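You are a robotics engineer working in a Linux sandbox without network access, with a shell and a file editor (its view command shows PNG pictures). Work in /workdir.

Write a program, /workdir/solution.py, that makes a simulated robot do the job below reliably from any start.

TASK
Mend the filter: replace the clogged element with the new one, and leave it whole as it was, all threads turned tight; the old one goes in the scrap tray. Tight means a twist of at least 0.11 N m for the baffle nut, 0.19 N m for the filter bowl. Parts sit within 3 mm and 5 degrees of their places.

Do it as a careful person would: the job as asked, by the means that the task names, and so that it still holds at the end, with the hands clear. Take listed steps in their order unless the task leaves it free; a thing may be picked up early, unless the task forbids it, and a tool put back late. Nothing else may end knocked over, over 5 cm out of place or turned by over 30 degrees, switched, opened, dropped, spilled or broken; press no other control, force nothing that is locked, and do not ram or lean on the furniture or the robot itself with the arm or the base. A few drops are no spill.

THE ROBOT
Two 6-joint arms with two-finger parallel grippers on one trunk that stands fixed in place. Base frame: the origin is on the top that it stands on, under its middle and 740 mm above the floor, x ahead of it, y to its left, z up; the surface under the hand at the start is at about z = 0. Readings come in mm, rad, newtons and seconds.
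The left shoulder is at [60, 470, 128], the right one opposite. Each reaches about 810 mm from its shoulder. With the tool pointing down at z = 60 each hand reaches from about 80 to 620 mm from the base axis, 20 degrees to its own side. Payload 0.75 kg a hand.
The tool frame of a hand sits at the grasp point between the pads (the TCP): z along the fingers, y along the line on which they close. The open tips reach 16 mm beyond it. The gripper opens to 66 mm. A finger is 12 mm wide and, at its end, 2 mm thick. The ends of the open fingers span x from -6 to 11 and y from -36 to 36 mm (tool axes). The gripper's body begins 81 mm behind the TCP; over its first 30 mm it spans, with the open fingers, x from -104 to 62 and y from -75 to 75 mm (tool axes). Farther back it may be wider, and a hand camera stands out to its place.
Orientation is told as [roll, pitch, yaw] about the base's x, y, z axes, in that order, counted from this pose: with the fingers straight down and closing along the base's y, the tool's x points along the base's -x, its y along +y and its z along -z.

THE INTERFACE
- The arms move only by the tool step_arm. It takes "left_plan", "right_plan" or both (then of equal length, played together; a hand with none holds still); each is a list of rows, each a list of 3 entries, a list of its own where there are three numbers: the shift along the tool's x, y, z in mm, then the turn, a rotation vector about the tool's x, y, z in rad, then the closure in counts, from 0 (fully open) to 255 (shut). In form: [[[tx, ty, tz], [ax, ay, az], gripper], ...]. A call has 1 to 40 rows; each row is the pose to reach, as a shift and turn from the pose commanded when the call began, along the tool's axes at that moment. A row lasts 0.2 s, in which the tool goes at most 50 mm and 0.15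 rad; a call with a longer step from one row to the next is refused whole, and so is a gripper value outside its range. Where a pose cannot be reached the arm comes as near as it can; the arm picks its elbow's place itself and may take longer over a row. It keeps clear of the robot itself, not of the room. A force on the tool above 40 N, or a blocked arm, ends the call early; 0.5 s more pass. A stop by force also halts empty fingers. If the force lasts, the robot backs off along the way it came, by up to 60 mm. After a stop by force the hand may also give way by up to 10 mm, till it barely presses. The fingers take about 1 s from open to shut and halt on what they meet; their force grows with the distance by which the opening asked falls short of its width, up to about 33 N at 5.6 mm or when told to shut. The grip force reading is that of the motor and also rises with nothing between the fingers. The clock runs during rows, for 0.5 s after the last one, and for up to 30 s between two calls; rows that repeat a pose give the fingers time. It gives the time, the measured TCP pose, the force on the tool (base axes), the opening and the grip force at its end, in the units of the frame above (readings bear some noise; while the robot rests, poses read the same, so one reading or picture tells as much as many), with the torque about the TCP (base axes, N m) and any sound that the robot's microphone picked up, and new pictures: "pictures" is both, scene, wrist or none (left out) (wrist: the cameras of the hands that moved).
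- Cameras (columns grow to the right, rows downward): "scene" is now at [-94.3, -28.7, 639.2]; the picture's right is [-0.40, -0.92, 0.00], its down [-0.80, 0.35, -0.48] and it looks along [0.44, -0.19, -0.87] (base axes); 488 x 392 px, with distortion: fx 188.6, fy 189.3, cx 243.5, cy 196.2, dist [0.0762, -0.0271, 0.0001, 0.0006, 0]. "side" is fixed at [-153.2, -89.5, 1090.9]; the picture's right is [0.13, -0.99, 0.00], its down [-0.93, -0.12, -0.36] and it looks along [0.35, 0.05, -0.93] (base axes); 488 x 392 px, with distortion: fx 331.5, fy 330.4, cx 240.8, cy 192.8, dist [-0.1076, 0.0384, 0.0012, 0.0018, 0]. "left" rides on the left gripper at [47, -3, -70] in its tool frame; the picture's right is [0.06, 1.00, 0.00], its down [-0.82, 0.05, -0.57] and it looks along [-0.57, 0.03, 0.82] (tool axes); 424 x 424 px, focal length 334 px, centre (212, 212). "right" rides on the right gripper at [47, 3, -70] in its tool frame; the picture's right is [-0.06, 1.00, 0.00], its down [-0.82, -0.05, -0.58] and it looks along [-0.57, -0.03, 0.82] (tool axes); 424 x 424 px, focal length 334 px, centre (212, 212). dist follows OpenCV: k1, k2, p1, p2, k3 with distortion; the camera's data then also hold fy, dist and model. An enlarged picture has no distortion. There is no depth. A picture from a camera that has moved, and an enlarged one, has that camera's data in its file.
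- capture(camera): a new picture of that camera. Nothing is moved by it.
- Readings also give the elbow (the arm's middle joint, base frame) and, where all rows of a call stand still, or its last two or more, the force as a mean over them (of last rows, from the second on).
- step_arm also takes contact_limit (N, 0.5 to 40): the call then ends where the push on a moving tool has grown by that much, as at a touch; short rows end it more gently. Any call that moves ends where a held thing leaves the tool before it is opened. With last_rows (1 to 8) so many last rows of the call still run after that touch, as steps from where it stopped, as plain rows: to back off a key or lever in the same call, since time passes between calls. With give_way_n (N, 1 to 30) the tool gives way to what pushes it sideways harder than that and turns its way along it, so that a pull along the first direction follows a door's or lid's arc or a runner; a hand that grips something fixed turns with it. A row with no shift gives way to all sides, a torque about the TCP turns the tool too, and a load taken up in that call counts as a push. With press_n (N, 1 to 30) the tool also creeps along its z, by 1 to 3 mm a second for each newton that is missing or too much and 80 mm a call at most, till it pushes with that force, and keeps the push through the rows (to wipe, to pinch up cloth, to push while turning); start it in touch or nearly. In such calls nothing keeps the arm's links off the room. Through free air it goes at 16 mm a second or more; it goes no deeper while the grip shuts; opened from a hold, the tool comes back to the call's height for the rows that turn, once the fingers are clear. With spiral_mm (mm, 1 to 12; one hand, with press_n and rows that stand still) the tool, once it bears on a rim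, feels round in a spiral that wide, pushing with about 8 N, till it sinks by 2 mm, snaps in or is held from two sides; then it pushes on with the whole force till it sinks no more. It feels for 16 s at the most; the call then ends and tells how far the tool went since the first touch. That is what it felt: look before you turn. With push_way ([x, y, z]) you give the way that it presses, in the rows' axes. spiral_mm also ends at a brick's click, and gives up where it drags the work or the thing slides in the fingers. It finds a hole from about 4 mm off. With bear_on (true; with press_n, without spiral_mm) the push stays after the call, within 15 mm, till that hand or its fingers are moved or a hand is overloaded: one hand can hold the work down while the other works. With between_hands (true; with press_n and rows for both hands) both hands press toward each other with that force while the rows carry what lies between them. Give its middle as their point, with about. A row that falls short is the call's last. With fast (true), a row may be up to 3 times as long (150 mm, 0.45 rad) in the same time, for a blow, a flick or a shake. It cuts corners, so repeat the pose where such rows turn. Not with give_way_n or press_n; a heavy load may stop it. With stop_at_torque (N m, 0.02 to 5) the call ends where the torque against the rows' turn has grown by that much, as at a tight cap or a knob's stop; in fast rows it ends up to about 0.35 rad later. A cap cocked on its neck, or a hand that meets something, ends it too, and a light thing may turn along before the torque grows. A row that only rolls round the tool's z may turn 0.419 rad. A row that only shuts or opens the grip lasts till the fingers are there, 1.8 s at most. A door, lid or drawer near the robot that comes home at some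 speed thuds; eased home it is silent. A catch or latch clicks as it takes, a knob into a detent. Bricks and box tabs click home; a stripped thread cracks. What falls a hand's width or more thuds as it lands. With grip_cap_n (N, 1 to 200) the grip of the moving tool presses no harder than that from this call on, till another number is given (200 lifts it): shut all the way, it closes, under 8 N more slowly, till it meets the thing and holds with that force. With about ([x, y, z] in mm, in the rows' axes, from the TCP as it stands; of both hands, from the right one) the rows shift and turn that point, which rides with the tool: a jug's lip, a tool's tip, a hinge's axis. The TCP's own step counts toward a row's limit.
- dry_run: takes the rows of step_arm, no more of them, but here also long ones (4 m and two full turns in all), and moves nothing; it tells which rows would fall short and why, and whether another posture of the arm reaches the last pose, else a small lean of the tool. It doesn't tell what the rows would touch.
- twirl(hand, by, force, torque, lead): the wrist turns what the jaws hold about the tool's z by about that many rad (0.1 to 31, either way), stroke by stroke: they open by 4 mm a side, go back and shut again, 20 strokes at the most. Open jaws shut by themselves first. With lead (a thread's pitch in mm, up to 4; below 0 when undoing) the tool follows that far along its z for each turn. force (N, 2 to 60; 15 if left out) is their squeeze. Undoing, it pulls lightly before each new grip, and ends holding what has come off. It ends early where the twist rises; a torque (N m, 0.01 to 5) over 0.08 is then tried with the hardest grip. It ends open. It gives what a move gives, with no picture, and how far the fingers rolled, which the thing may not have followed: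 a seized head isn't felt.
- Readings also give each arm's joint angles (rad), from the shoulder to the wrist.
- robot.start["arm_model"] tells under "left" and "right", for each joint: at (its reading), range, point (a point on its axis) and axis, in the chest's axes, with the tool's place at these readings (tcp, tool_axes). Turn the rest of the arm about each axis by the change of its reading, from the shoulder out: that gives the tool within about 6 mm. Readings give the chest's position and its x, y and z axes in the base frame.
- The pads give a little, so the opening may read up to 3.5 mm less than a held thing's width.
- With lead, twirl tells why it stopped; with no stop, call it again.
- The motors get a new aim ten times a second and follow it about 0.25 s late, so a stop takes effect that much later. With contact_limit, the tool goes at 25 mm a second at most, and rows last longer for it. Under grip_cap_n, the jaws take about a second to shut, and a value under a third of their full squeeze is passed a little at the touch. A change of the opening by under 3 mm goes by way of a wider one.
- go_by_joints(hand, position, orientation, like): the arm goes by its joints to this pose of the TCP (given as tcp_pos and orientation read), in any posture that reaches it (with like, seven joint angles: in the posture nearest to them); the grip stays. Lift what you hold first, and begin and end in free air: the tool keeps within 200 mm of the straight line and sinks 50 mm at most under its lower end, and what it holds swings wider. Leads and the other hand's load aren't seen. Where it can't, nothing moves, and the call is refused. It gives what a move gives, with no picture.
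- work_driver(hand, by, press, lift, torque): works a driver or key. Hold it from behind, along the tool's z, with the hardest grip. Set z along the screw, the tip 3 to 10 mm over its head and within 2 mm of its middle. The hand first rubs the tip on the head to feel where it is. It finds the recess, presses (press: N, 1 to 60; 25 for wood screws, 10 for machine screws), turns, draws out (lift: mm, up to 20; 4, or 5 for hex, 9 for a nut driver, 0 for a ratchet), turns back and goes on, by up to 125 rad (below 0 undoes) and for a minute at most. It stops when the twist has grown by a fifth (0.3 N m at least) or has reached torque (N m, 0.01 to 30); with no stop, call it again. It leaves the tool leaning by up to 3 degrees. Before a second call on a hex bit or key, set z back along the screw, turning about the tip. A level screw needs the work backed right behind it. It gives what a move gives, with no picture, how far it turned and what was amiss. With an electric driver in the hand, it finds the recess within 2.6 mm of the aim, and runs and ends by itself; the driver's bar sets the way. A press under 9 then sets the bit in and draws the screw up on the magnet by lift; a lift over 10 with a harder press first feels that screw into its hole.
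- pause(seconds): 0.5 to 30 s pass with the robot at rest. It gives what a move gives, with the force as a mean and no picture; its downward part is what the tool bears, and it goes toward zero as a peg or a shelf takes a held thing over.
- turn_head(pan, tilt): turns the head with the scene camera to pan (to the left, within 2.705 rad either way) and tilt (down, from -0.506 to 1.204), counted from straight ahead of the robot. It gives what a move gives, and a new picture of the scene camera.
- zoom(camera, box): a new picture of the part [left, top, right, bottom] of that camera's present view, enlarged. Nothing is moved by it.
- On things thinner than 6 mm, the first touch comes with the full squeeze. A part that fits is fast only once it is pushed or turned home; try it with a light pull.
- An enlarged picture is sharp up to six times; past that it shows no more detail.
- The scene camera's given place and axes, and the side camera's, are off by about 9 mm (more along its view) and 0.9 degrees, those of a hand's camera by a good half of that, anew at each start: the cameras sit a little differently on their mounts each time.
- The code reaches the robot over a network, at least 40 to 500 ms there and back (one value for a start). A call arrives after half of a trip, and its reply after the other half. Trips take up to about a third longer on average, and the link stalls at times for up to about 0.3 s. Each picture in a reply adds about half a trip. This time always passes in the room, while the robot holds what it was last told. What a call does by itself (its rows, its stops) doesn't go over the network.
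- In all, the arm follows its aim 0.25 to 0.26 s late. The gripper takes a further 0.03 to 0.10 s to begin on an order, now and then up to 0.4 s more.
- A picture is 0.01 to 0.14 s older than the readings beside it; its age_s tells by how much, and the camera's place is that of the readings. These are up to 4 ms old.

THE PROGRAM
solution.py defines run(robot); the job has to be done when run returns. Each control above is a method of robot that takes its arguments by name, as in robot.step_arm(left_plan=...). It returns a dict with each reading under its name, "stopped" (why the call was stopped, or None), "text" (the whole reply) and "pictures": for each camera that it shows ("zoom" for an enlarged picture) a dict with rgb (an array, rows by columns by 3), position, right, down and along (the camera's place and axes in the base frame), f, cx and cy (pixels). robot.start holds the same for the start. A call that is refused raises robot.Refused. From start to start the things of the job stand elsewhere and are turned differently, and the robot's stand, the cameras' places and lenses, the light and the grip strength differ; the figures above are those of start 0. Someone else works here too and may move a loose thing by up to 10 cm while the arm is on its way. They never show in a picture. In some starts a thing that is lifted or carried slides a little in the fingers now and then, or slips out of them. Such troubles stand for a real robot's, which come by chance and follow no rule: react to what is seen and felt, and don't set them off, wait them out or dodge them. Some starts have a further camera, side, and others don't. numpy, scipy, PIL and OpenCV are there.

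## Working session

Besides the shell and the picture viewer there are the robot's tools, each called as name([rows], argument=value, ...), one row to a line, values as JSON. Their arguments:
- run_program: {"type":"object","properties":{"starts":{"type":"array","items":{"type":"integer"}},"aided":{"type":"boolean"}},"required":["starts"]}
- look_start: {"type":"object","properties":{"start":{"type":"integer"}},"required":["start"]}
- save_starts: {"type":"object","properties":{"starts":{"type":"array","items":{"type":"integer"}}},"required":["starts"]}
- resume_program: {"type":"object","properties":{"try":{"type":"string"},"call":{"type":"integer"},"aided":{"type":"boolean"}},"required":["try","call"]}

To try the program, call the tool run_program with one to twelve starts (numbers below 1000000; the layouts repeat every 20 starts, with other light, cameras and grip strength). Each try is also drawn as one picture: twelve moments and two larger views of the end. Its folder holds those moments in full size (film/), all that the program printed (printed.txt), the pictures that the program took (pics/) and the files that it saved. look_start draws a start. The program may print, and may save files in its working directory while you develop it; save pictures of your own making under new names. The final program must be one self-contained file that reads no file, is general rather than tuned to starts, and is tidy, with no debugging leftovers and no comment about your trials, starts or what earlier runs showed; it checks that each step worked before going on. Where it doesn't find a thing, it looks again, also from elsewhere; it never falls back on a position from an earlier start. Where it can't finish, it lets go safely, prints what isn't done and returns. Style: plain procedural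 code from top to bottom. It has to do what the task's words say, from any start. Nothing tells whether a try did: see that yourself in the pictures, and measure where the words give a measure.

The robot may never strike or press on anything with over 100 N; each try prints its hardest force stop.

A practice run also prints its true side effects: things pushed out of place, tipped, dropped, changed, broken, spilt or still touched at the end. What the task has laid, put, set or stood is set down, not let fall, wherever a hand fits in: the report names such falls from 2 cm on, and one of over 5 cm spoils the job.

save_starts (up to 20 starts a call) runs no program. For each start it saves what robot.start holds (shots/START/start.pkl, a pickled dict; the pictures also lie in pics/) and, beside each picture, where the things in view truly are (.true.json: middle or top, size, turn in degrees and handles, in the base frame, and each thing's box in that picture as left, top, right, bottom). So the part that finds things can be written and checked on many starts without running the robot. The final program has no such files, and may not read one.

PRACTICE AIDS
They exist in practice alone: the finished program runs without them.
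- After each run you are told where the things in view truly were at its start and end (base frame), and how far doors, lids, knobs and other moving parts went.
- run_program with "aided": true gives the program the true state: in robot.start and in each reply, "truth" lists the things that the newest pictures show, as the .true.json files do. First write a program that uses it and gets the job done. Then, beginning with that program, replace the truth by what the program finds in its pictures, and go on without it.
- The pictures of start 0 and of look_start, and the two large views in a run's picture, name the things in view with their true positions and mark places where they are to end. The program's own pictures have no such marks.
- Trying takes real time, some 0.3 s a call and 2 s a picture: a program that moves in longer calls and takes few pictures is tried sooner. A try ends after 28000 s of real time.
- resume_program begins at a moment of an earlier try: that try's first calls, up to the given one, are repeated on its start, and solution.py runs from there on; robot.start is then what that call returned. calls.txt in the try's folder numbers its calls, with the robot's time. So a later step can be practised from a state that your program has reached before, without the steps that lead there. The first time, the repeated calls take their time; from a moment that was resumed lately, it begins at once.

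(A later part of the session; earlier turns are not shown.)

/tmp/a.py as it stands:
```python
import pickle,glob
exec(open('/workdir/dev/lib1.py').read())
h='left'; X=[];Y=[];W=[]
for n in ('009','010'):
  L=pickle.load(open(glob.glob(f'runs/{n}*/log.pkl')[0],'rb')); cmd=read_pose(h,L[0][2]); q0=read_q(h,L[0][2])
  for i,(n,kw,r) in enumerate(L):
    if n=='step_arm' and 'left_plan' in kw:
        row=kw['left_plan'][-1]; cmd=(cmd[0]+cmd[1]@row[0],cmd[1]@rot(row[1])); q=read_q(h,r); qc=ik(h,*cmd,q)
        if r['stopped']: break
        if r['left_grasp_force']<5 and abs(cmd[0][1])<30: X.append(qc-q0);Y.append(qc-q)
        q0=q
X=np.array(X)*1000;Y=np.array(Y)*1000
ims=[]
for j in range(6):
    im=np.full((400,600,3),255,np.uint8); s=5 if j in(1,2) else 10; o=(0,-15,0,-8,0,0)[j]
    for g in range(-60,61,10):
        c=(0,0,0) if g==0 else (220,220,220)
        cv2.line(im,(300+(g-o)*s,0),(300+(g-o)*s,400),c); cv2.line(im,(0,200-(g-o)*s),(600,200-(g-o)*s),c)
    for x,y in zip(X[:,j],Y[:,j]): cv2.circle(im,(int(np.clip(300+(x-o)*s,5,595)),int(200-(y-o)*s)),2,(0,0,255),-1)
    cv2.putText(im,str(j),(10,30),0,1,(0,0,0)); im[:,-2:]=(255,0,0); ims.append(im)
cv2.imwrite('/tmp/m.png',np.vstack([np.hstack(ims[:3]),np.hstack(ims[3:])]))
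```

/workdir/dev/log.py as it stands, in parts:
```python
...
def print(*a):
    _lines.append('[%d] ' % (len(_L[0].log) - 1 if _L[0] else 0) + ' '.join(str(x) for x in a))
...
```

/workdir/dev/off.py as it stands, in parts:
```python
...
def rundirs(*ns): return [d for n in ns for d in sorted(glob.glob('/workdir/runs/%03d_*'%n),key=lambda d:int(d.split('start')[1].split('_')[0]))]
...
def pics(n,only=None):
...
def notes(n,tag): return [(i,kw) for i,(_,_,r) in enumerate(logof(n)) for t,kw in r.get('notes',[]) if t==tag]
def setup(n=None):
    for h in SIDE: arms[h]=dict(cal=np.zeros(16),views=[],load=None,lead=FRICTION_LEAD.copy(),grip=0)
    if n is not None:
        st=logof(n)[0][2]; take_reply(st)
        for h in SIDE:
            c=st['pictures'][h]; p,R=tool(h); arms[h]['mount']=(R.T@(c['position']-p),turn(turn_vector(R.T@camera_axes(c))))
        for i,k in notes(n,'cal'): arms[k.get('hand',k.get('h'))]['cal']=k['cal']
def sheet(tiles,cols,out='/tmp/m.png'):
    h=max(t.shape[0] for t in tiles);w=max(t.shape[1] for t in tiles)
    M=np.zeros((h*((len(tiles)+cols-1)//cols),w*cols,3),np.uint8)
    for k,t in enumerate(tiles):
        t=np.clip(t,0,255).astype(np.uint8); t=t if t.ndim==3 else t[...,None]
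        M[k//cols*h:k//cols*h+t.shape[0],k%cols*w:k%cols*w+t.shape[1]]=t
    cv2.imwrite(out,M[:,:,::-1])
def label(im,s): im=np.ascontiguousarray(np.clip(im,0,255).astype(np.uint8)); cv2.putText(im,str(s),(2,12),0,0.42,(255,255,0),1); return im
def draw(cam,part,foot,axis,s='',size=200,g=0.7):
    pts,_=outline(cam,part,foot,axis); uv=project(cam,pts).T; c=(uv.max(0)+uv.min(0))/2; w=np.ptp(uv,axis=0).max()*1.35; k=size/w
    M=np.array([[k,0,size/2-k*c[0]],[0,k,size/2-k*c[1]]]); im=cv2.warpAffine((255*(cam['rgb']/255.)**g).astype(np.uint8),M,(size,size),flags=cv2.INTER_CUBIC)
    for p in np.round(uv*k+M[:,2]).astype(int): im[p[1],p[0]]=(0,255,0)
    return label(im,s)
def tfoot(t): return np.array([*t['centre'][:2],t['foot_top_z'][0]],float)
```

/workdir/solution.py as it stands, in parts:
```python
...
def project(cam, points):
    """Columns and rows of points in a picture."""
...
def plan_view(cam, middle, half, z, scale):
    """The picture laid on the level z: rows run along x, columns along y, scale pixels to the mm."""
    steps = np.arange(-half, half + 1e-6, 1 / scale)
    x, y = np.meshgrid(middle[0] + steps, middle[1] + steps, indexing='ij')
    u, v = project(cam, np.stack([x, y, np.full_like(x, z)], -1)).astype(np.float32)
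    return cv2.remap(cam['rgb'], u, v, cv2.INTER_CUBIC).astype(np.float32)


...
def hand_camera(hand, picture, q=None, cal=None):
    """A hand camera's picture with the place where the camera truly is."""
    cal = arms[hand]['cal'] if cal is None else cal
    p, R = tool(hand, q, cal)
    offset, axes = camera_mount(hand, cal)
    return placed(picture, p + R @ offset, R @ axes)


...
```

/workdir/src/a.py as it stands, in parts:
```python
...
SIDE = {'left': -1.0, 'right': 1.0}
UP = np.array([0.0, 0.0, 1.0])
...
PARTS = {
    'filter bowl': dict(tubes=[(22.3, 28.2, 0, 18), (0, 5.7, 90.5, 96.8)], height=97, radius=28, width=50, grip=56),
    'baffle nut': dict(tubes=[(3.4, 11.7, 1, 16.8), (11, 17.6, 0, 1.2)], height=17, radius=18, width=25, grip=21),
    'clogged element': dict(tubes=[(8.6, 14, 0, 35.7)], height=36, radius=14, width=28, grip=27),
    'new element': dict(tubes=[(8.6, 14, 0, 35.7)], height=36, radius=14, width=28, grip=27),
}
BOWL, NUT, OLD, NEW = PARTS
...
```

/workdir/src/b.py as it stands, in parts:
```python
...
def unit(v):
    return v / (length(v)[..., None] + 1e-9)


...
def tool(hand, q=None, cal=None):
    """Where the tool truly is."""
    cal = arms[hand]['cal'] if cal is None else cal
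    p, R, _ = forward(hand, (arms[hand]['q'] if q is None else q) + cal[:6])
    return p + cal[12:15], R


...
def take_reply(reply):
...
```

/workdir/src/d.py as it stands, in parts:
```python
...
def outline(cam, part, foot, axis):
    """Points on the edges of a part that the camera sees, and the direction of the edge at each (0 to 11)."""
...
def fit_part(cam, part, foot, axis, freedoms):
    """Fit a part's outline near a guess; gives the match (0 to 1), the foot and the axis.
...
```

View /tmp/m.png

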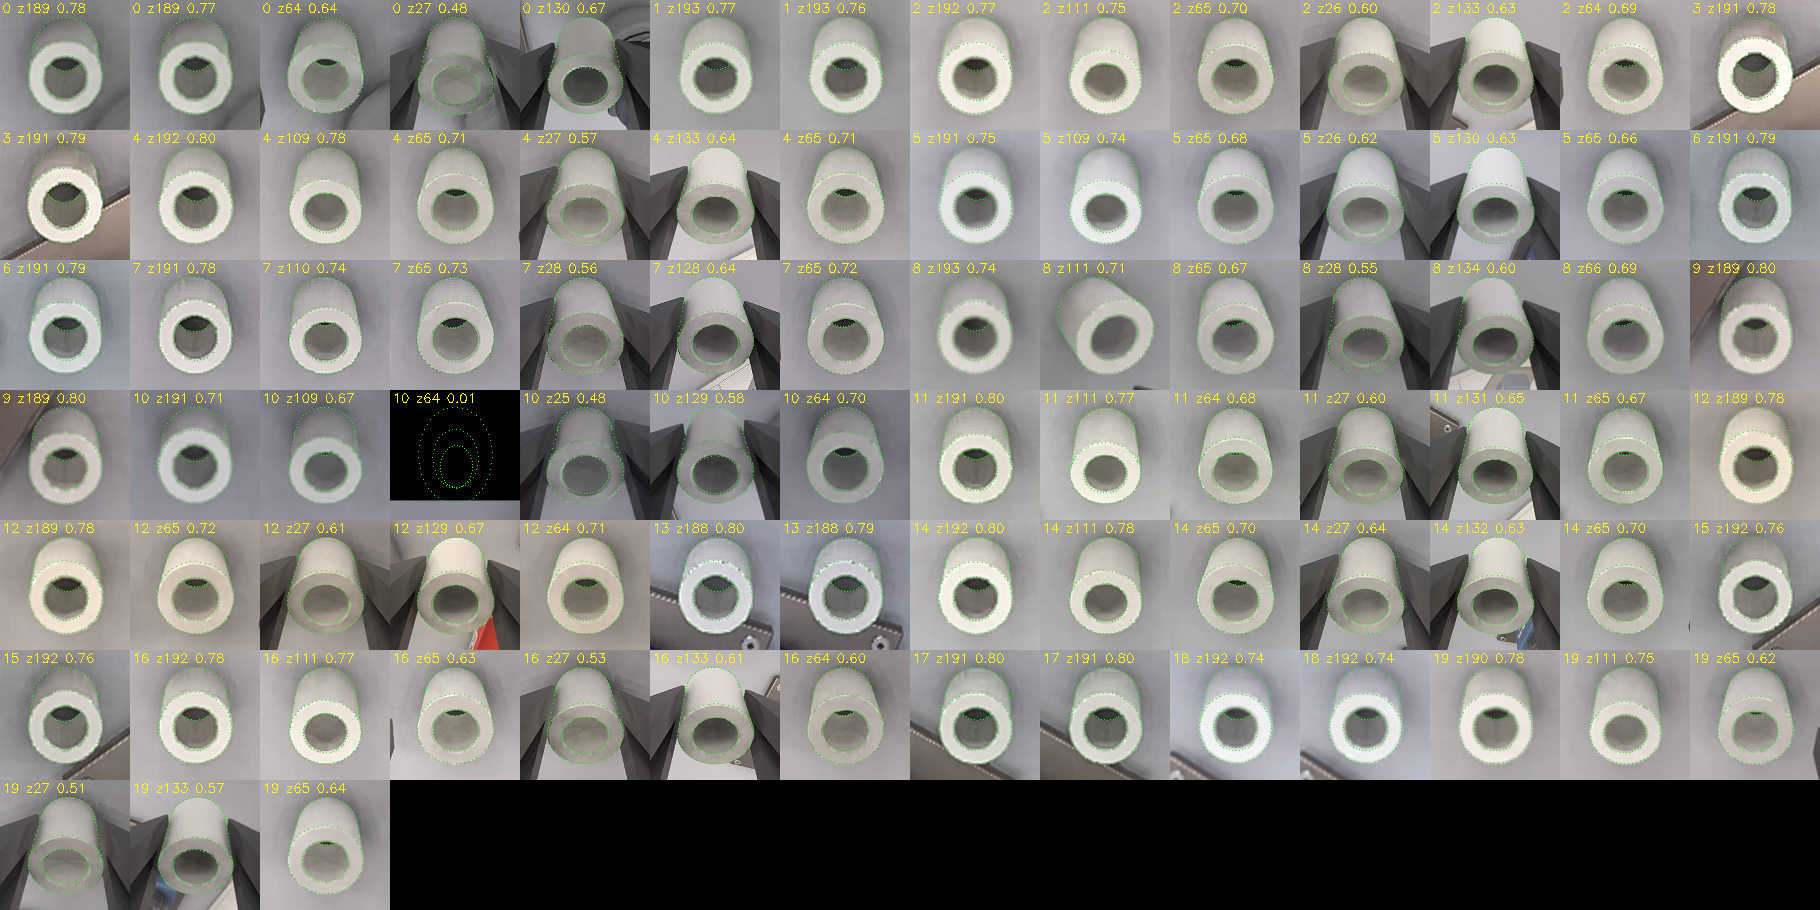

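```bash
cd /workdir && cat > /tmp/c.py <<'E'
exec(open('/workdir/dev/off.py').read())
tiles=[]
setup(9)
def test(n,part,calls):
  for i,c,p,r in pics(n,lambda i,c:c=='left' and i in calls):
    take_reply(r); cam=hand_camera(c,p); t=p['T'][part]; tf=tfoot(t); P,R=tool(c); t0=time.time()
    if r[c+'_opening']>PARTS[part]['width']+3: sc,f,a=fit_part(cam,part,tf+[5,-6,0],UP,np.eye(6)[:2]*15); k='s'
    else:
        sc,f,a=fit_part(cam,part,P+(PARTS[part]['grip']+2)*R[:,2],-R[:,2],[[*R[:,0]*5,0,0,0],[*R[:,2]*9,0,0,0],[0,0,0,*R[:,1]*0.15]]); k='h'
        sc,f,a=fit_part(cam,part,f,a,np.vstack([np.eye(6)[:3]*.5,[0,0,0,*R[:,1]*0.02]]))
    print(n,i,k,part[:6],'%.2f'%sc,f+a*PARTS[part]['height']/2-t['centre'],'tilt %.1f/%d'%(np.degrees(np.arccos(a[2])),t['tilt']),R.T@(f-P) if k=='h' else '')
    tiles.append(draw(cam,part,f,a,'%d %.2f'%(i,sc),180,.5))
test(9,BOWL,(27,35,43,83,85,87,100,101,102)); test(9,NUT,(104,111,112,117,118,119,120,121,125,126,130,131,132,133,134,212,213,215,226,227)); test(9,OLD,(229,240,241,242,255,256))
test(11,NUT,(83,92,103,118,133,143,158,168,182,196)); test(11,BOWL,(317,340,361,375,388))
sheet(tiles,10)
E
python3 /tmp/c.py | sed 's/  */ /g'
```

```text
9 83 h filter 0.37 [ 0.3 -1.48 1.29] tilt 4.9/0 [-5.81 -0.05 51.16]
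9 85 h filter 0.48 [ 0.04 -0.46 -1.46] tilt 1.7/0 [ 0.05 0.02 53.83]
9 87 h filter 0.56 [-0.47 -0.11 -1.42] tilt 0.6/2 [-0.15 -0.09 53.62]
9 100 s filter 0.42 [-0.03 0.27 -0.5 ] tilt 0.0/0 
9 101 s filter 0.51 [-0.25 0.56 -0.5 ] tilt 0.0/0 
9 102 s filter 0.51 [-0.09 0.88 -0.5 ] tilt 0.0/0 
9 104 s baffle 0.71 [ 0.36 -0.41 0.5 ] tilt 0.0/0 
9 112 s baffle 0.62 [-0.08 0.57 0.5 ] tilt 0.0/0 
9 117 s baffle 0.71 [0.13 0.49 0.5 ] tilt 0.0/0 
9 121 h baffle 0.64 [ 0.15 -0.19 -1.36] tilt 1.9/0 [-0.98 0.09 21.15]
9 212 h baffle 0.65 [ 0.38 -0.25 -1.01] tilt 2.4/1 [-0.33 0.06 23.6 ]
9 213 h baffle 0.61 [-0.04 0.06 -1.56] tilt 1.5/0 [-0.65 -0. 23.76]
9 215 h baffle 0.67 [-0.55 -0.05 -1.8 ] tilt 1.1/1 [-0.47 0.03 23.77]
9 226 s baffle 0.69 [ 0.45 0.62 -0.5 ] tilt 0.0/0 
9 227 s baffle 0.81 [ 0.22 0.99 -0.5 ] tilt 0.0/0 
9 229 s clogge 0.72 [0.13 0.38 0. ] tilt 0.0/0 
9 240 h clogge 0.67 [ 0.61 -0.24 -2.14] tilt 0.7/0 [-1.21 0.11 31.27]
9 241 h clogge 0.67 [-0.01 -0.35 -1.24] tilt 1.3/1 [-1.31 0.1 30.69]
9 242 h clogge 0.72 [ 0.35 -0.33 -1.38] tilt 0.1/1 [-1.08 0.19 31.25]
9 255 s clogge 0.67 [-0.21 0.59 0. ] tilt 0.0/0 
9 256 s clogge 0.70 [-0.32 0.49 0. ] tilt 0.0/0 
11 83 h baffle 0.68 [-0.12 -0.1 -2.06] tilt 2.4/0 [-0.88 0.09 20.76]
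11 92 h baffle 0.61 [-0.42 -0.26 -0.99] tilt 1.6/0 [-1.25 0.05 21.22]
11 103 h baffle 0.60 [ 0.31 0.58 -1.16] tilt 1.1/1 [-1.28 0.03 21.23]
11 118 h baffle 0.62 [ 0.1 0.35 -1.57] tilt 1.8/0 [-1.08 0.03 21.06]
11 133 h baffle 0.63 [-0.16 -0.27 -1.18] tilt 1.5/0 [-1.13 0.04 21.11]
11 143 h baffle 0.65 [ 0.18 0.06 -1.05] tilt 1.3/0 [-1.44 0.07 21.31]
11 158 h baffle 0.59 [ 0.36 0.04 -1. ] tilt 1.6/0 [-2.4 0.09 22.72]
11 168 h baffle 0.60 [-0.03 0.21 -1.16] tilt 1.5/0 [-2.41 0.12 22.77]
11 182 h baffle 0.64 [ 0.29 -0.09 -0.14] tilt 0.6/0 [-2.45 0.11 22.1 ]
11 196 h baffle 0.59 [ 0.18 -0.28 -0.63] tilt 1.2/0 [-2.47 0.11 22.3 ]
11 317 h filter 0.45 [ 0.38 -0.14 -1.82] tilt 1.2/0 [ 0.21 0. 56.19]
11 340 h filter 0.35 [-0.43 1.93 1.49] tilt 2.3/0 [-0.19 0.09 53.16]
11 361 h filter 0.36 [ 1.3 -3.4 -2.61] tilt 1.5/0 [-5.51 -0.09 58.68]
11 375 h filter 0.37 [ 0.68 -1.01 2.55] tilt 5.6/0 [-6.13 0.16 54.34]
11 388 h filter 0.37 [ 0.33 -0.34 -1.01] tilt 1.0/0 [-0.24 0.04 57.65]
```

View /tmp/m.png

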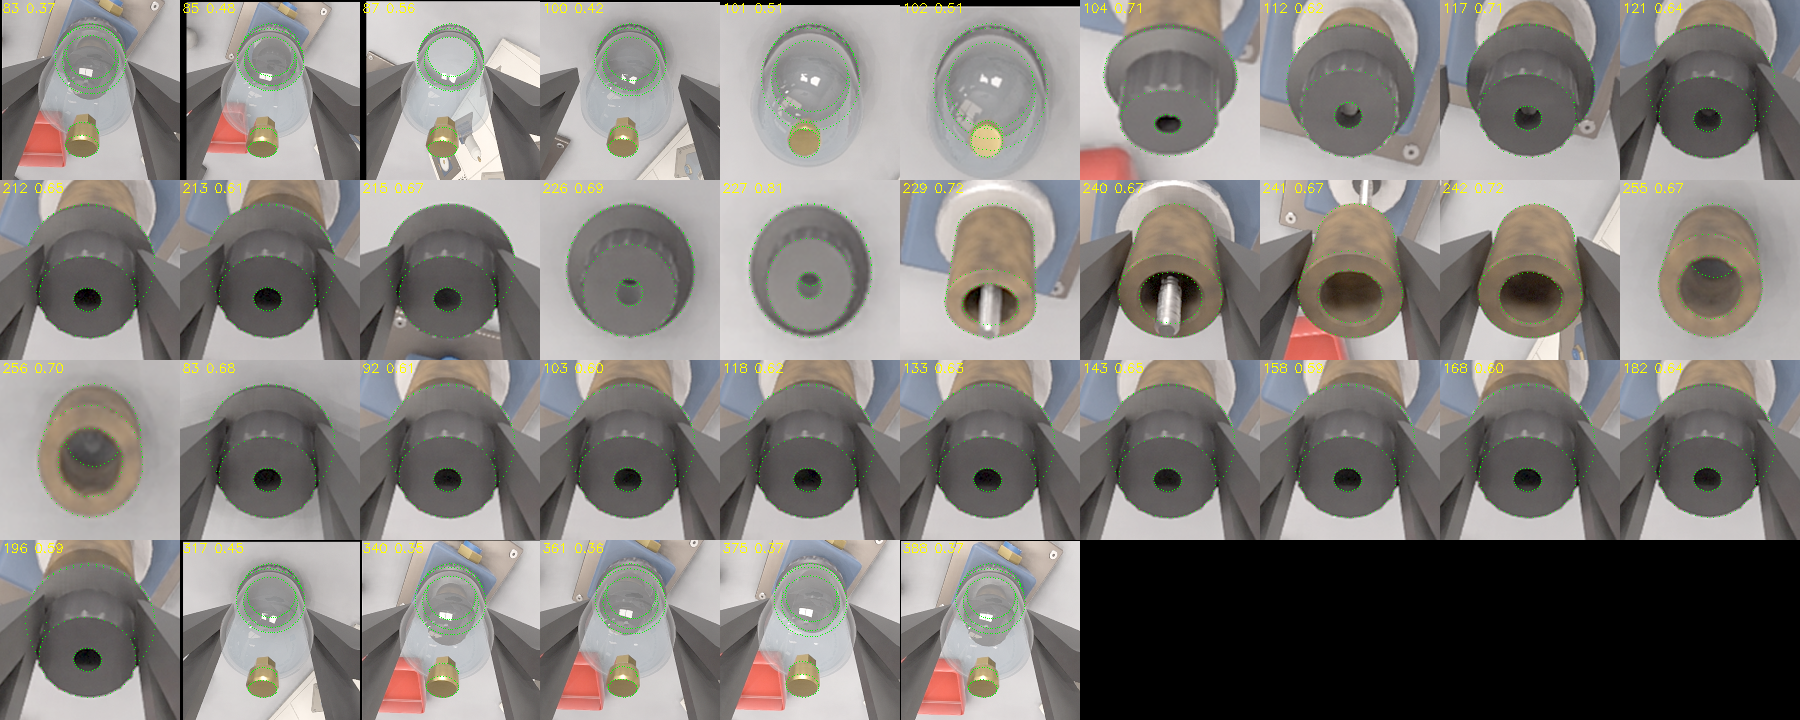

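```bash
cd /workdir && cat > /tmp/c.py <<'E'
exec(open('/workdir/dev/off.py').read())
setup(9); tiles=[]
for i,c,p,r in pics(9,lambda i,c:c=='left' and i in (83,87,100)):
    take_reply(r); cam=hand_camera(c,p); t=p['T'][BOWL]; tf=tfoot(t); P,R=tool(c)
    f,a=(tf,UP)
    if i==87: f,a=P+R@[-.15,-.09,53.6],-R[:,2]
    sc,f,a=fit_part(cam,BOWL,f,a,np.vstack([np.eye(6)[:3]*.5,[0,0,0,*R[:,1]*0.01]]))
    k=3; x0,y0=90,30; im=cv2.resize((255*(cam['rgb'][y0:y0+350,x0:x0+215]/255.)**.6).astype(np.uint8),None,fx=k,fy=k,interpolation=cv2.INTER_CUBIC)
    pts,_=outline(cam,BOWL,f,a)
    for u,v in project(cam,pts).T: cv2.circle(im,(int((u-x0+.5)*k),int((v-y0+.5)*k)),1,(0,255,0),-1)
    s=unit(np.cross(a,[1,0,0.])); 
    for rr,z in ((25.3,18),(25,62)):
        for th in np.arange(0,6.28,.15):
            u,v=project(cam,f+z*a+rr*(np.cos(th)*s+np.sin(th)*np.cross(a,s))); cv2.circle(im,(int((u-x0+.5)*k),int((v-y0+.5)*k)),1,(255,0,0),-1)
    tiles.append(im)
sheet(tiles,3)
E
python3 /tmp/c.py | sed 's/  */ /g'
```

```text
(no output)
```

View /tmp/m.png

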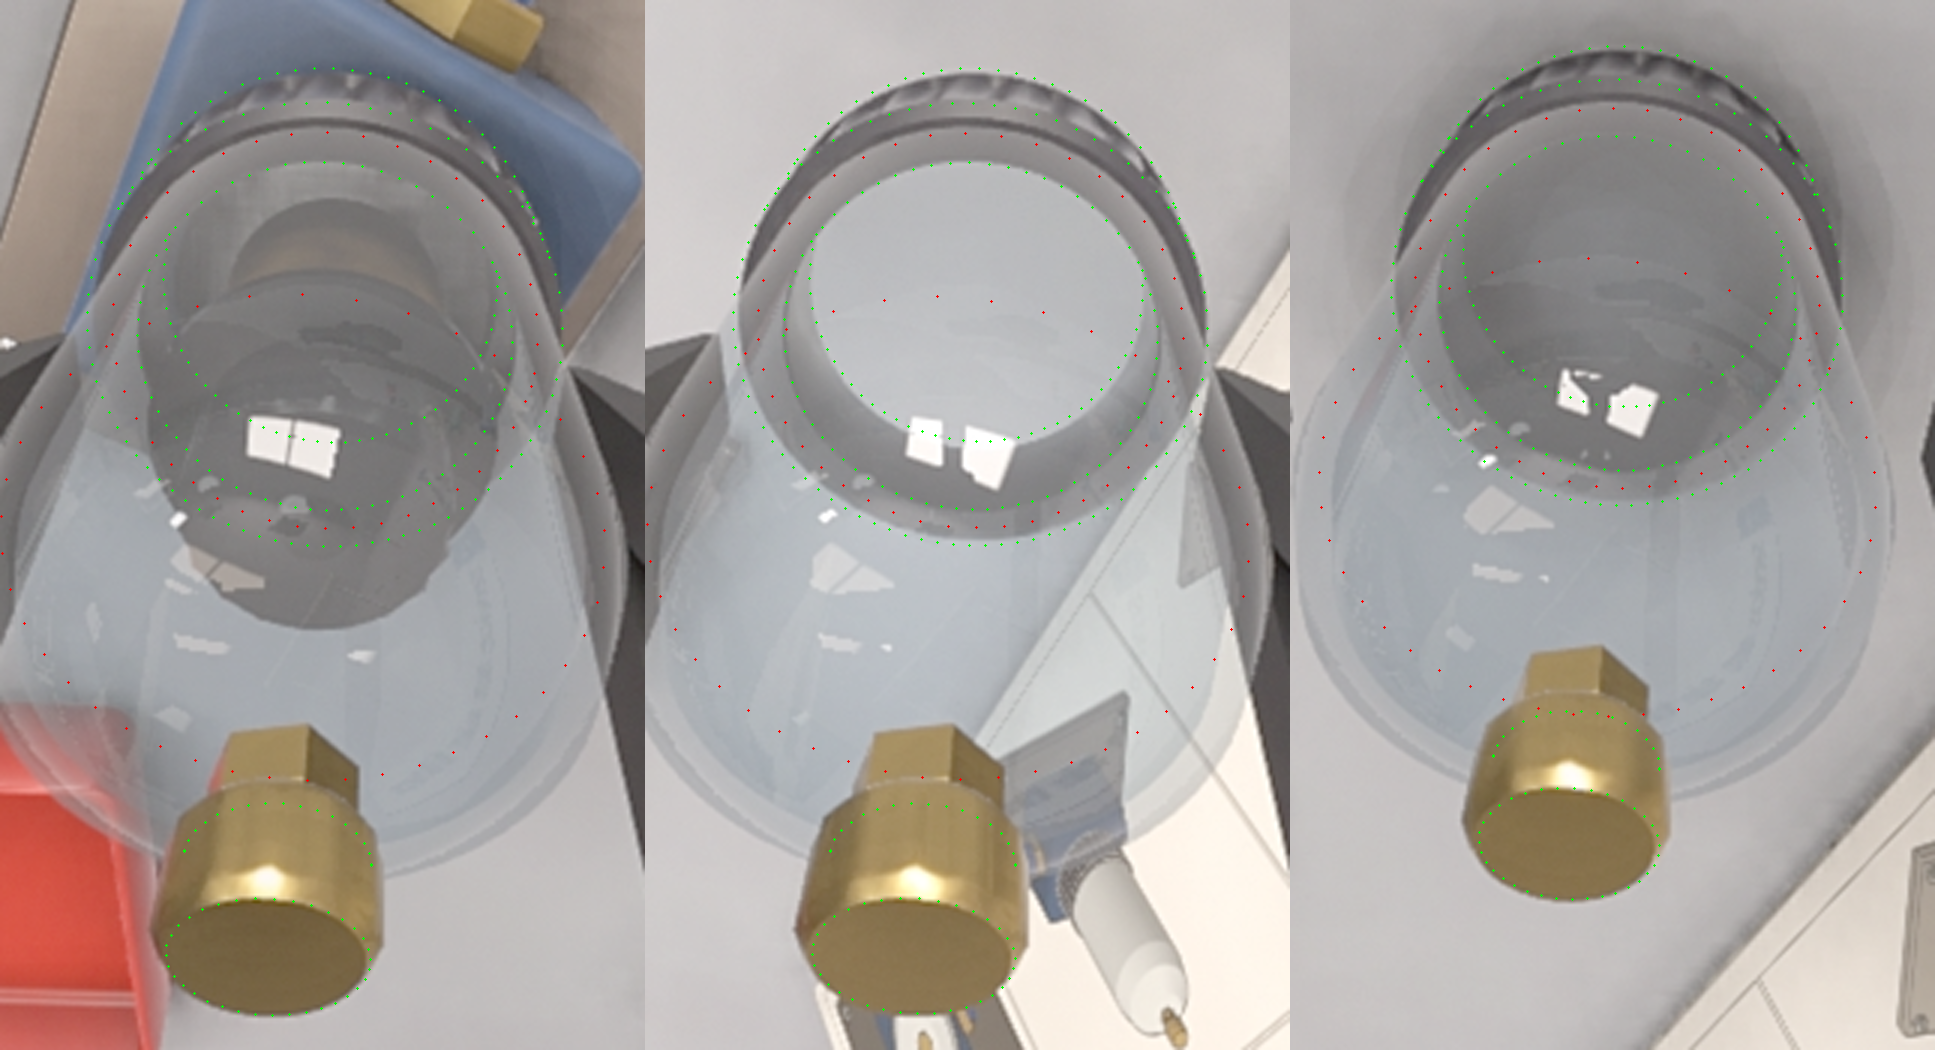

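```bash
cd /workdir && cat > /tmp/c.py <<'E'
exec(open('/workdir/dev/off.py').read())
setup(9); D=[]
for n,calls in ((9,(27,35,43,51,59,67,75,83,84,85,86,87,95)),(11,(317,340,348,361,375,388))):
  for i,c,p,r in pics(n,lambda i,c:c=='left' and i in calls):
    take_reply(r)
    if r[c+'_opening']<53: D.append((hand_camera(c,p),p['T'][BOWL],*tool(c)))
for tubes in ([(22.3, 27.8, 0, 18),(0,26.1,18.1,18.1), (0, 6.3, 90, 95.5),(0,5.6,96.9,96.9)],[(22.3, 27.8, 0, 18),(26.1,26.1,18.1,18.1), (0, 6.3, 90, 95.5),(5.6,5.6,96.9,96.9)],[(22.3, 27.8, 0, 18),(26.1,26.1,18.1,62), (0, 6.3, 90, 95.5),(0,5.6,96.9,96.9)]):
    PARTS[BOWL]['tubes']=tubes; out=[]
    for cam,t,P,R in D:
        sc,f,a=fit_part(cam,BOWL,P+58*R[:,2],-R[:,2],[[*R[:,0]*5,0,0,0],[*R[:,2]*9,0,0,0],[0,0,0,*R[:,1]*0.15]])
        out.append([sc,*(R.T@(f-P))[[0,2]],f[2]-t['foot_top_z'][0]])
    print(np.array(out).T)
E
python3 /tmp/c.py | sed 's/  */ /g'; cat > /tmp/d.py <<'E'
exec(open('/workdir/dev/off.py').read())
tiles=[]
for d in rundirs(12,13):
    p=pics(d,lambda i,c:c=='zoom')[0][2]
    tiles.append(label(plan_view(p,[250,0],450,0,0.42)[::-1,::-1][40:330],d[-7:]))
sheet(tiles,5)
E
python3 /tmp/d.py
```

```text
[[ 0.39 0.4 0.39 0.39 0.4 0.41 0.52 0.55 0.57 0.49 0.51 0.41 0.42 0.43 0.44 0.42]
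 [ 1.13 0.63 -1.38 0.18 -0.32 -0.3 -0.25 -0.34 -0.28 -0.2 0.15 0.15 0.18 -0.09 0.01 -0.58]
 [51.53 54.01 54.96 50.89 52.58 52.6 52.9 52.77 52.84 52.71 54.76 55. 55.56 56.71 56.73 56.65]
 [-0. -0.56 -0.76 -0.48 0.56 0.29 -0.01 0.68 0.87 -0.39 0.11 0.19 0.15 -0.18 -0.15 0.5 ]]
[[ 0.42 0.43 0.43 0.43 0.43 0.45 0.55 0.58 0.59 0.52 0.54 0.44 0.45 0.47 0.49 0.45]
 [ 1.08 0.52 -1.45 0.04 -0.89 -0.89 -0.76 -0.46 -0.43 -0.32 0.06 -0.02 -0.44 -0.26 -0.25 -0.75]
 [51.68 54.29 55.13 50.93 52.69 52.71 52.75 52.62 52.71 52.58 54.76 55.11 55.34 56.8 56.58 56.82]
 [-0.15 -0.84 -0.93 -0.52 0.45 0.18 0.13 0.83 1. -0.26 0.11 0.08 0.37 -0.27 -0.01 0.32]]
[[ 0.37 0.38 0.37 0.37 0.38 0.38 0.46 0.48 0.5 0.44 0.46 0.39 0.4 0.4 0.41 0.4 ]
 [ 1.11 -0.19 -1.4 0.18 -1.12 -0.3 -0.29 -0.34 -0.28 -0.16 0.15 0.22 0.09 -0.13 -0.07 -0.59]
 [51.42 53.24 54.96 50.95 52.21 52.6 52.92 52.75 52.82 52.79 54.76 55.56 55.96 56.69 56.56 57.16]
 [ 0.11 0.21 -0.76 -0.54 0.93 0.29 -0.04 0.7 0.89 -0.47 0.11 -0.37 -0.25 -0.16 0.02 -0.02]]
```

View /tmp/m.png

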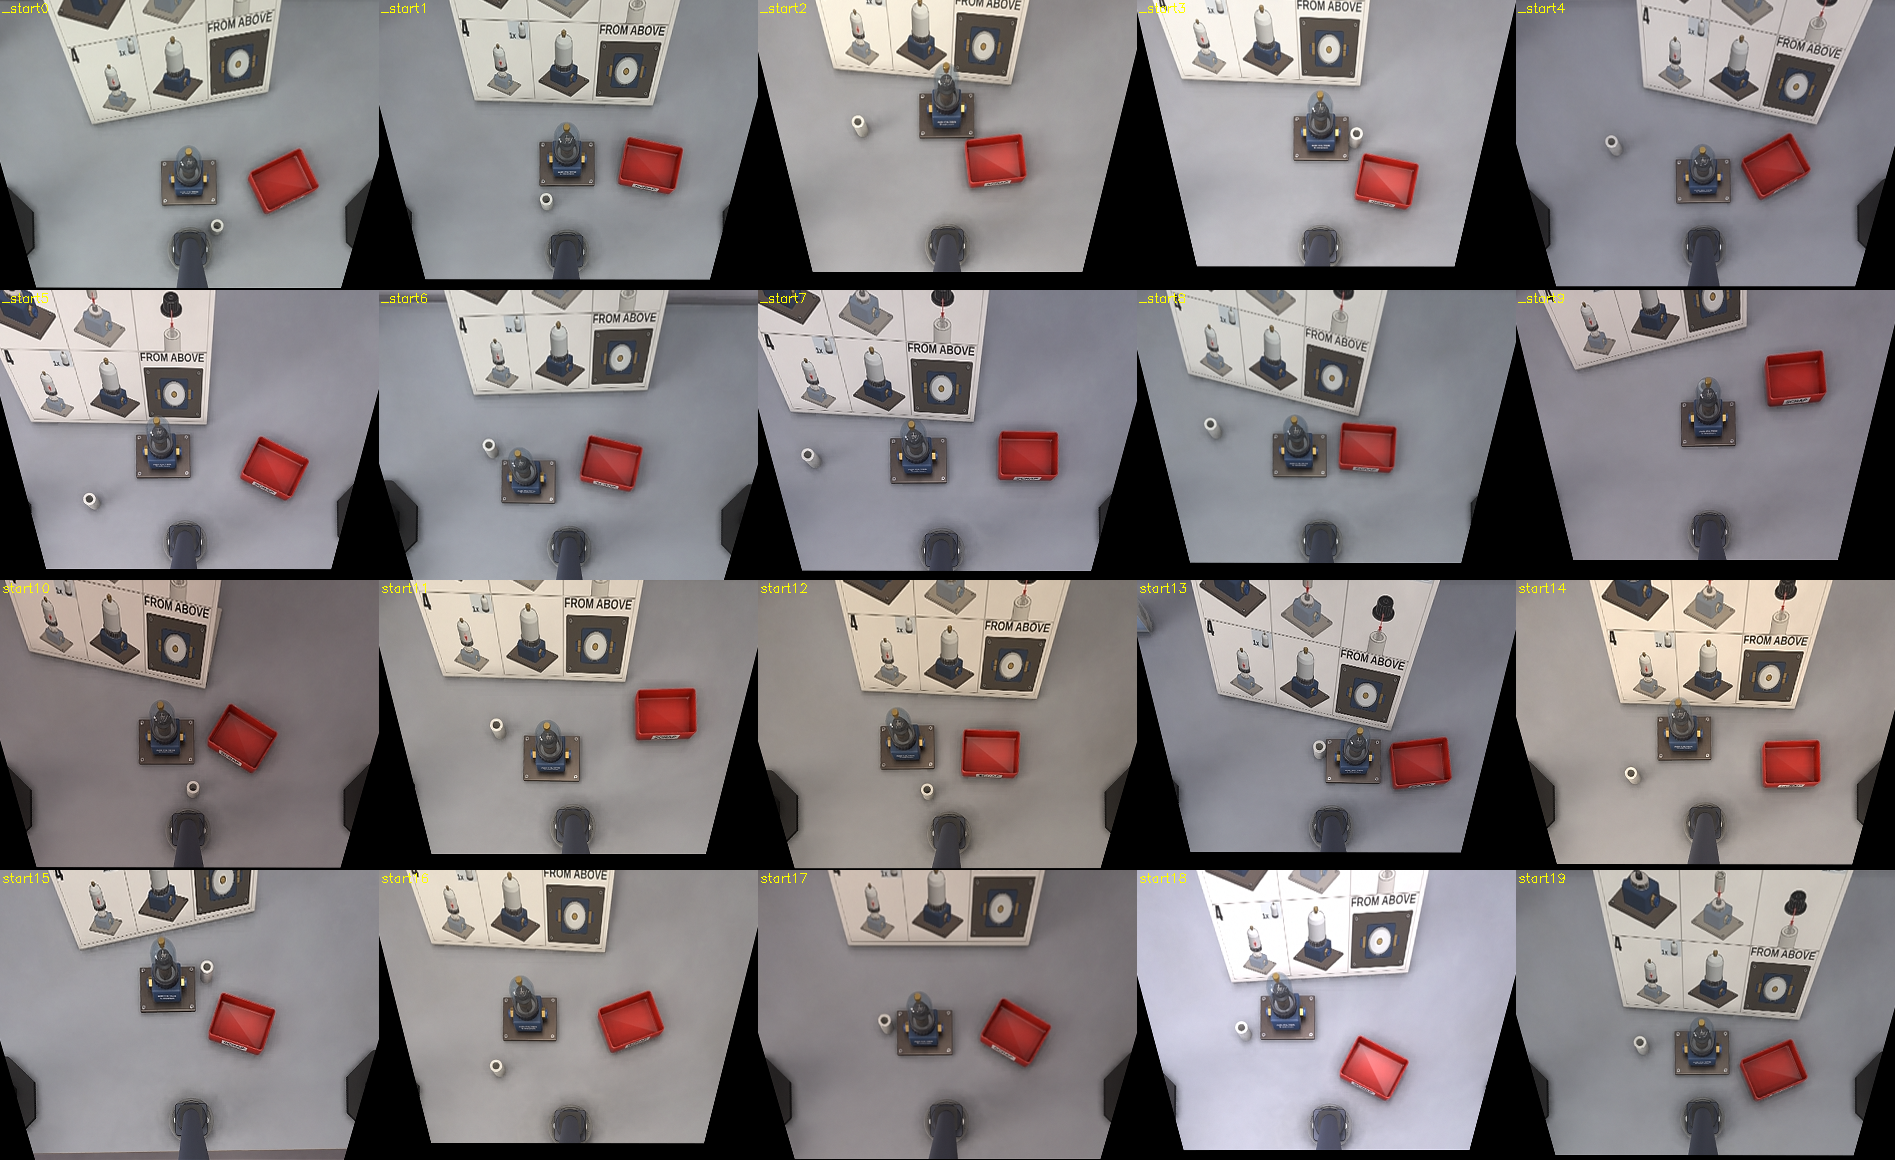

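```bash
cd /workdir && sed -i 's/tubes=\[(22.3, 28.2, 0, 18), (0, 5.7, 90.5, 96.8)\]/tubes=[(22.3, 27.8, 0, 18), (0, 26.1, 18.1, 18.1), (0, 6.3, 90, 95.5), (0, 5.6, 96.9, 96.9)]/' src/a.py && cat > /tmp/c.py <<'E'
exec(open('/workdir/dev/off.py').read())
np.set_printoptions(precision=0)
def band(N):
    d=np.array([(k['aim']-k['q'])*1000 for k in N]); w=np.array([k['way']*(np.abs(k['q']-k['q0'])>0.003) for k in N])
    return ' '.join('(%3.0f %3.0f)'%tuple(np.median(d[w[:,j]==s,j]) if (w[:,j]==s).any() else np.nan for s in(-1,1)) for j in range(6))
for d in rundirs(12,13):
    for h in SIDE:
        N=[k for i,k in notes(d,'drive') if k['hand']==h and k['free']]
        S=[k for k in N if np.abs(k['goal']-k['q0']).max()<0.06]
        if len(S)>8: print(d[-7:],h[0],'short',band(S),' long',band([k for k in N if np.abs(k['goal']-k['q0']).max()>0.06]))
for i,k in notes((13,14),'drive')[24:44]: print(i,(k['goal']-k['q0'])*1000,'lead',(k['aim']-k['goal'])*1000,'err',(k['q']-k['goal'])*1000)
E
python3 /tmp/c.py | sed 's/\.//g'
```

```text
_start0 r short (  1   8) (-21   6) (-53 -16) ( 14  19) ( -4   1) ( -5  14)  long ( -2   4) (-17   1) (-13   4) ( 10  16) ( -8   1) ( -3   4)
_start2 l short ( -3  -1) (-13   8) ( -4   5) ( -2   1) (  0   3) ( -2  -5)  long ( -2   0) (-12   8) ( -7   4) ( -3   1) (  0   6) ( -0   2)
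_start4 l short ( -3   3) ( -9   8) ( -8   5) (  0   5) (nan   5) (  1   4)  long ( -0   2) ( -8  10) (-10   6) ( -3  -1) ( -3   5) ( -2   1)
_start5 l short ( -5   2) (-14   1) ( -9   6) (-15 -16) (  7  11) (  1  13)  long ( -1   1) ( -8   5) (-11   6) (-11  -8) (  7  12) (  2   5)
_start7 l short ( -1   3) (-12   5) ( -4   8) (  2   1) ( -3   3) (  0   1)  long (  1   1) ( -7   7) ( -9   7) ( -2   1) (  1   7) (  2   1)
_start8 l short ( -4  -3) ( -8   6) ( -3   6) (  1   6) ( -2  -1) ( -7  -4)  long ( -2   3) ( -7   9) ( -8   5) ( -2   4) ( -1   2) ( -3   1)
start10 r short ( -4 nan) (-15   5) (-10   4) ( 10  13) ( -5  -2) ( -4  -3)  long ( -5   0) (-17   6) ( -9   5) (  8  11) ( -5   1) ( -5   2)
start11 l short ( -3 nan) (-16   9) ( -8   5) ( -7  -4) (  1   1) (nan   6)  long (  1   3) ( -9   9) (-10   2) ( -8  -5) (  0   7) (  1   4)
start12 l short ( -3   4) (nan   4) ( -5 nan) ( -9  -9) ( -4  -2) (  3   2)  long (  1   4) (-18   6) ( -7   3) (-11 -11) ( -3   1) (  2   4)
start14 l short (  0   0) (-15   6) ( -3   6) ( -8  -8) ( -3  -0) (  9   4)  long (  0   2) (-12   7) ( -7   5) ( -7  -6) ( -3   4) (  2   7)
start16 l short (  3   5) (-14   7) ( -2   7) (nan  -8) ( -4  -2) (  2  13)  long (  1   3) (-11   6) ( -8   6) (-10  -8) ( -4   3) (  5   6)
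start19 l short ( -2   2) (-17   6) (nan   5) ( -6  -0) (  1   4) (  3   6)  long ( -0   4) (-13   9) ( -8   3) ( -6  -4) ( -1   5) (  1   6)
47 [   0   88  202    2 -278    0] lead [ 3  3  5 -6 -4  4] err [ 3 -6 -1 -1 -3 -4]
50 [  -5   97 -102    2    9    2] lead [  1   3 -12  -6   4   7] err [-1 -2 -9  3  5 -3]
51 [ 0  2  9 -3 -5  3] lead [  3   3   5 -12  -4   7] err [-0 -2 -1 -4 -1  1]
52 [   2   77   85    4 -158    0] lead [ 5  5  6 -6 -3  3] err [ 3 -3 -1  2  2 -4]
53 [-3  3  0 -2 -2  3] lead [ 1  5 -3 -9 -3  6] err [ 3  0  1 -0 -2 -4]
55 [-3  0  0  0  2  4] lead [-1 -8 -3 -7  4  9] err [-1 -1 -1  4  5 -2]
56 [   0   83   56   -3 -141    2] lead [ 2  5  6 -9 -2 10] err [ 1 -4 -1  3  3 -1]
57 [ 0  4  0 -3 -3  0] lead [ 2  5 -3 -9 -2  5] err [ 3  1  1 -2  2  1]
60 [  0 -74 -44   0 116   5] lead [  2 -20 -12  -7   1  10] err [ 2 -7 -5 -0 -3  4]
62 [  -2 -104 -131    0  250   -2] lead [ -0 -20 -12  -7   1   0] err [-2 -8 -1  1 -6 -6]
64 [   6 -260  252    0   24   10] lead [  5 -20   6  -7   1  10] err [  4 -16   5  -1  -9   9]
66 [  -8  284 -255    0   -9  -14] lead [ -0   4 -12  -7   1   0] err [-3 -2 -4  3 -4 -5]
68 [   2  155  170   -2 -314    4] lead [ 5  4  6 -7 -3 10] err [ 5 -5  2  0 -3  7]
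70 [ -4  40  17   0 -51  -5] lead [-0  4  6 -7 -3  0] err [ 4 -3 -4 -1  8 -1]
72 [ -8 -84 -52   5 135  -8] lead [ -0 -20 -12  -6   1   0] err [ 4 -5 -7 -4  0  1]
73 [-4  5  7  4  0  0] lead [-0  4  6 -6 -1  5] err [-1 -4  1  2 -0 -2]
75 [10  6 -3 -2  0 10] lead [  5   7 -12  -7  -1  10] err [  2   2 -10   0   4   6]
76 [-2 -2 10  0 -4 -6] lead [  0 -20   5  -7  -3   0] err [-1 -5 -4  2  0 -9]
77 [ 0  5  4 -2  0  9] lead [ 2  5  8 -7 -1  6] err [ 0 -3  6  2 -3 -2]
78 [ 0  3 -6 -2  2  2] lead [ 2  7 -5 -9  1  7] err [ 2 -1  5 -0 -1  4]
```

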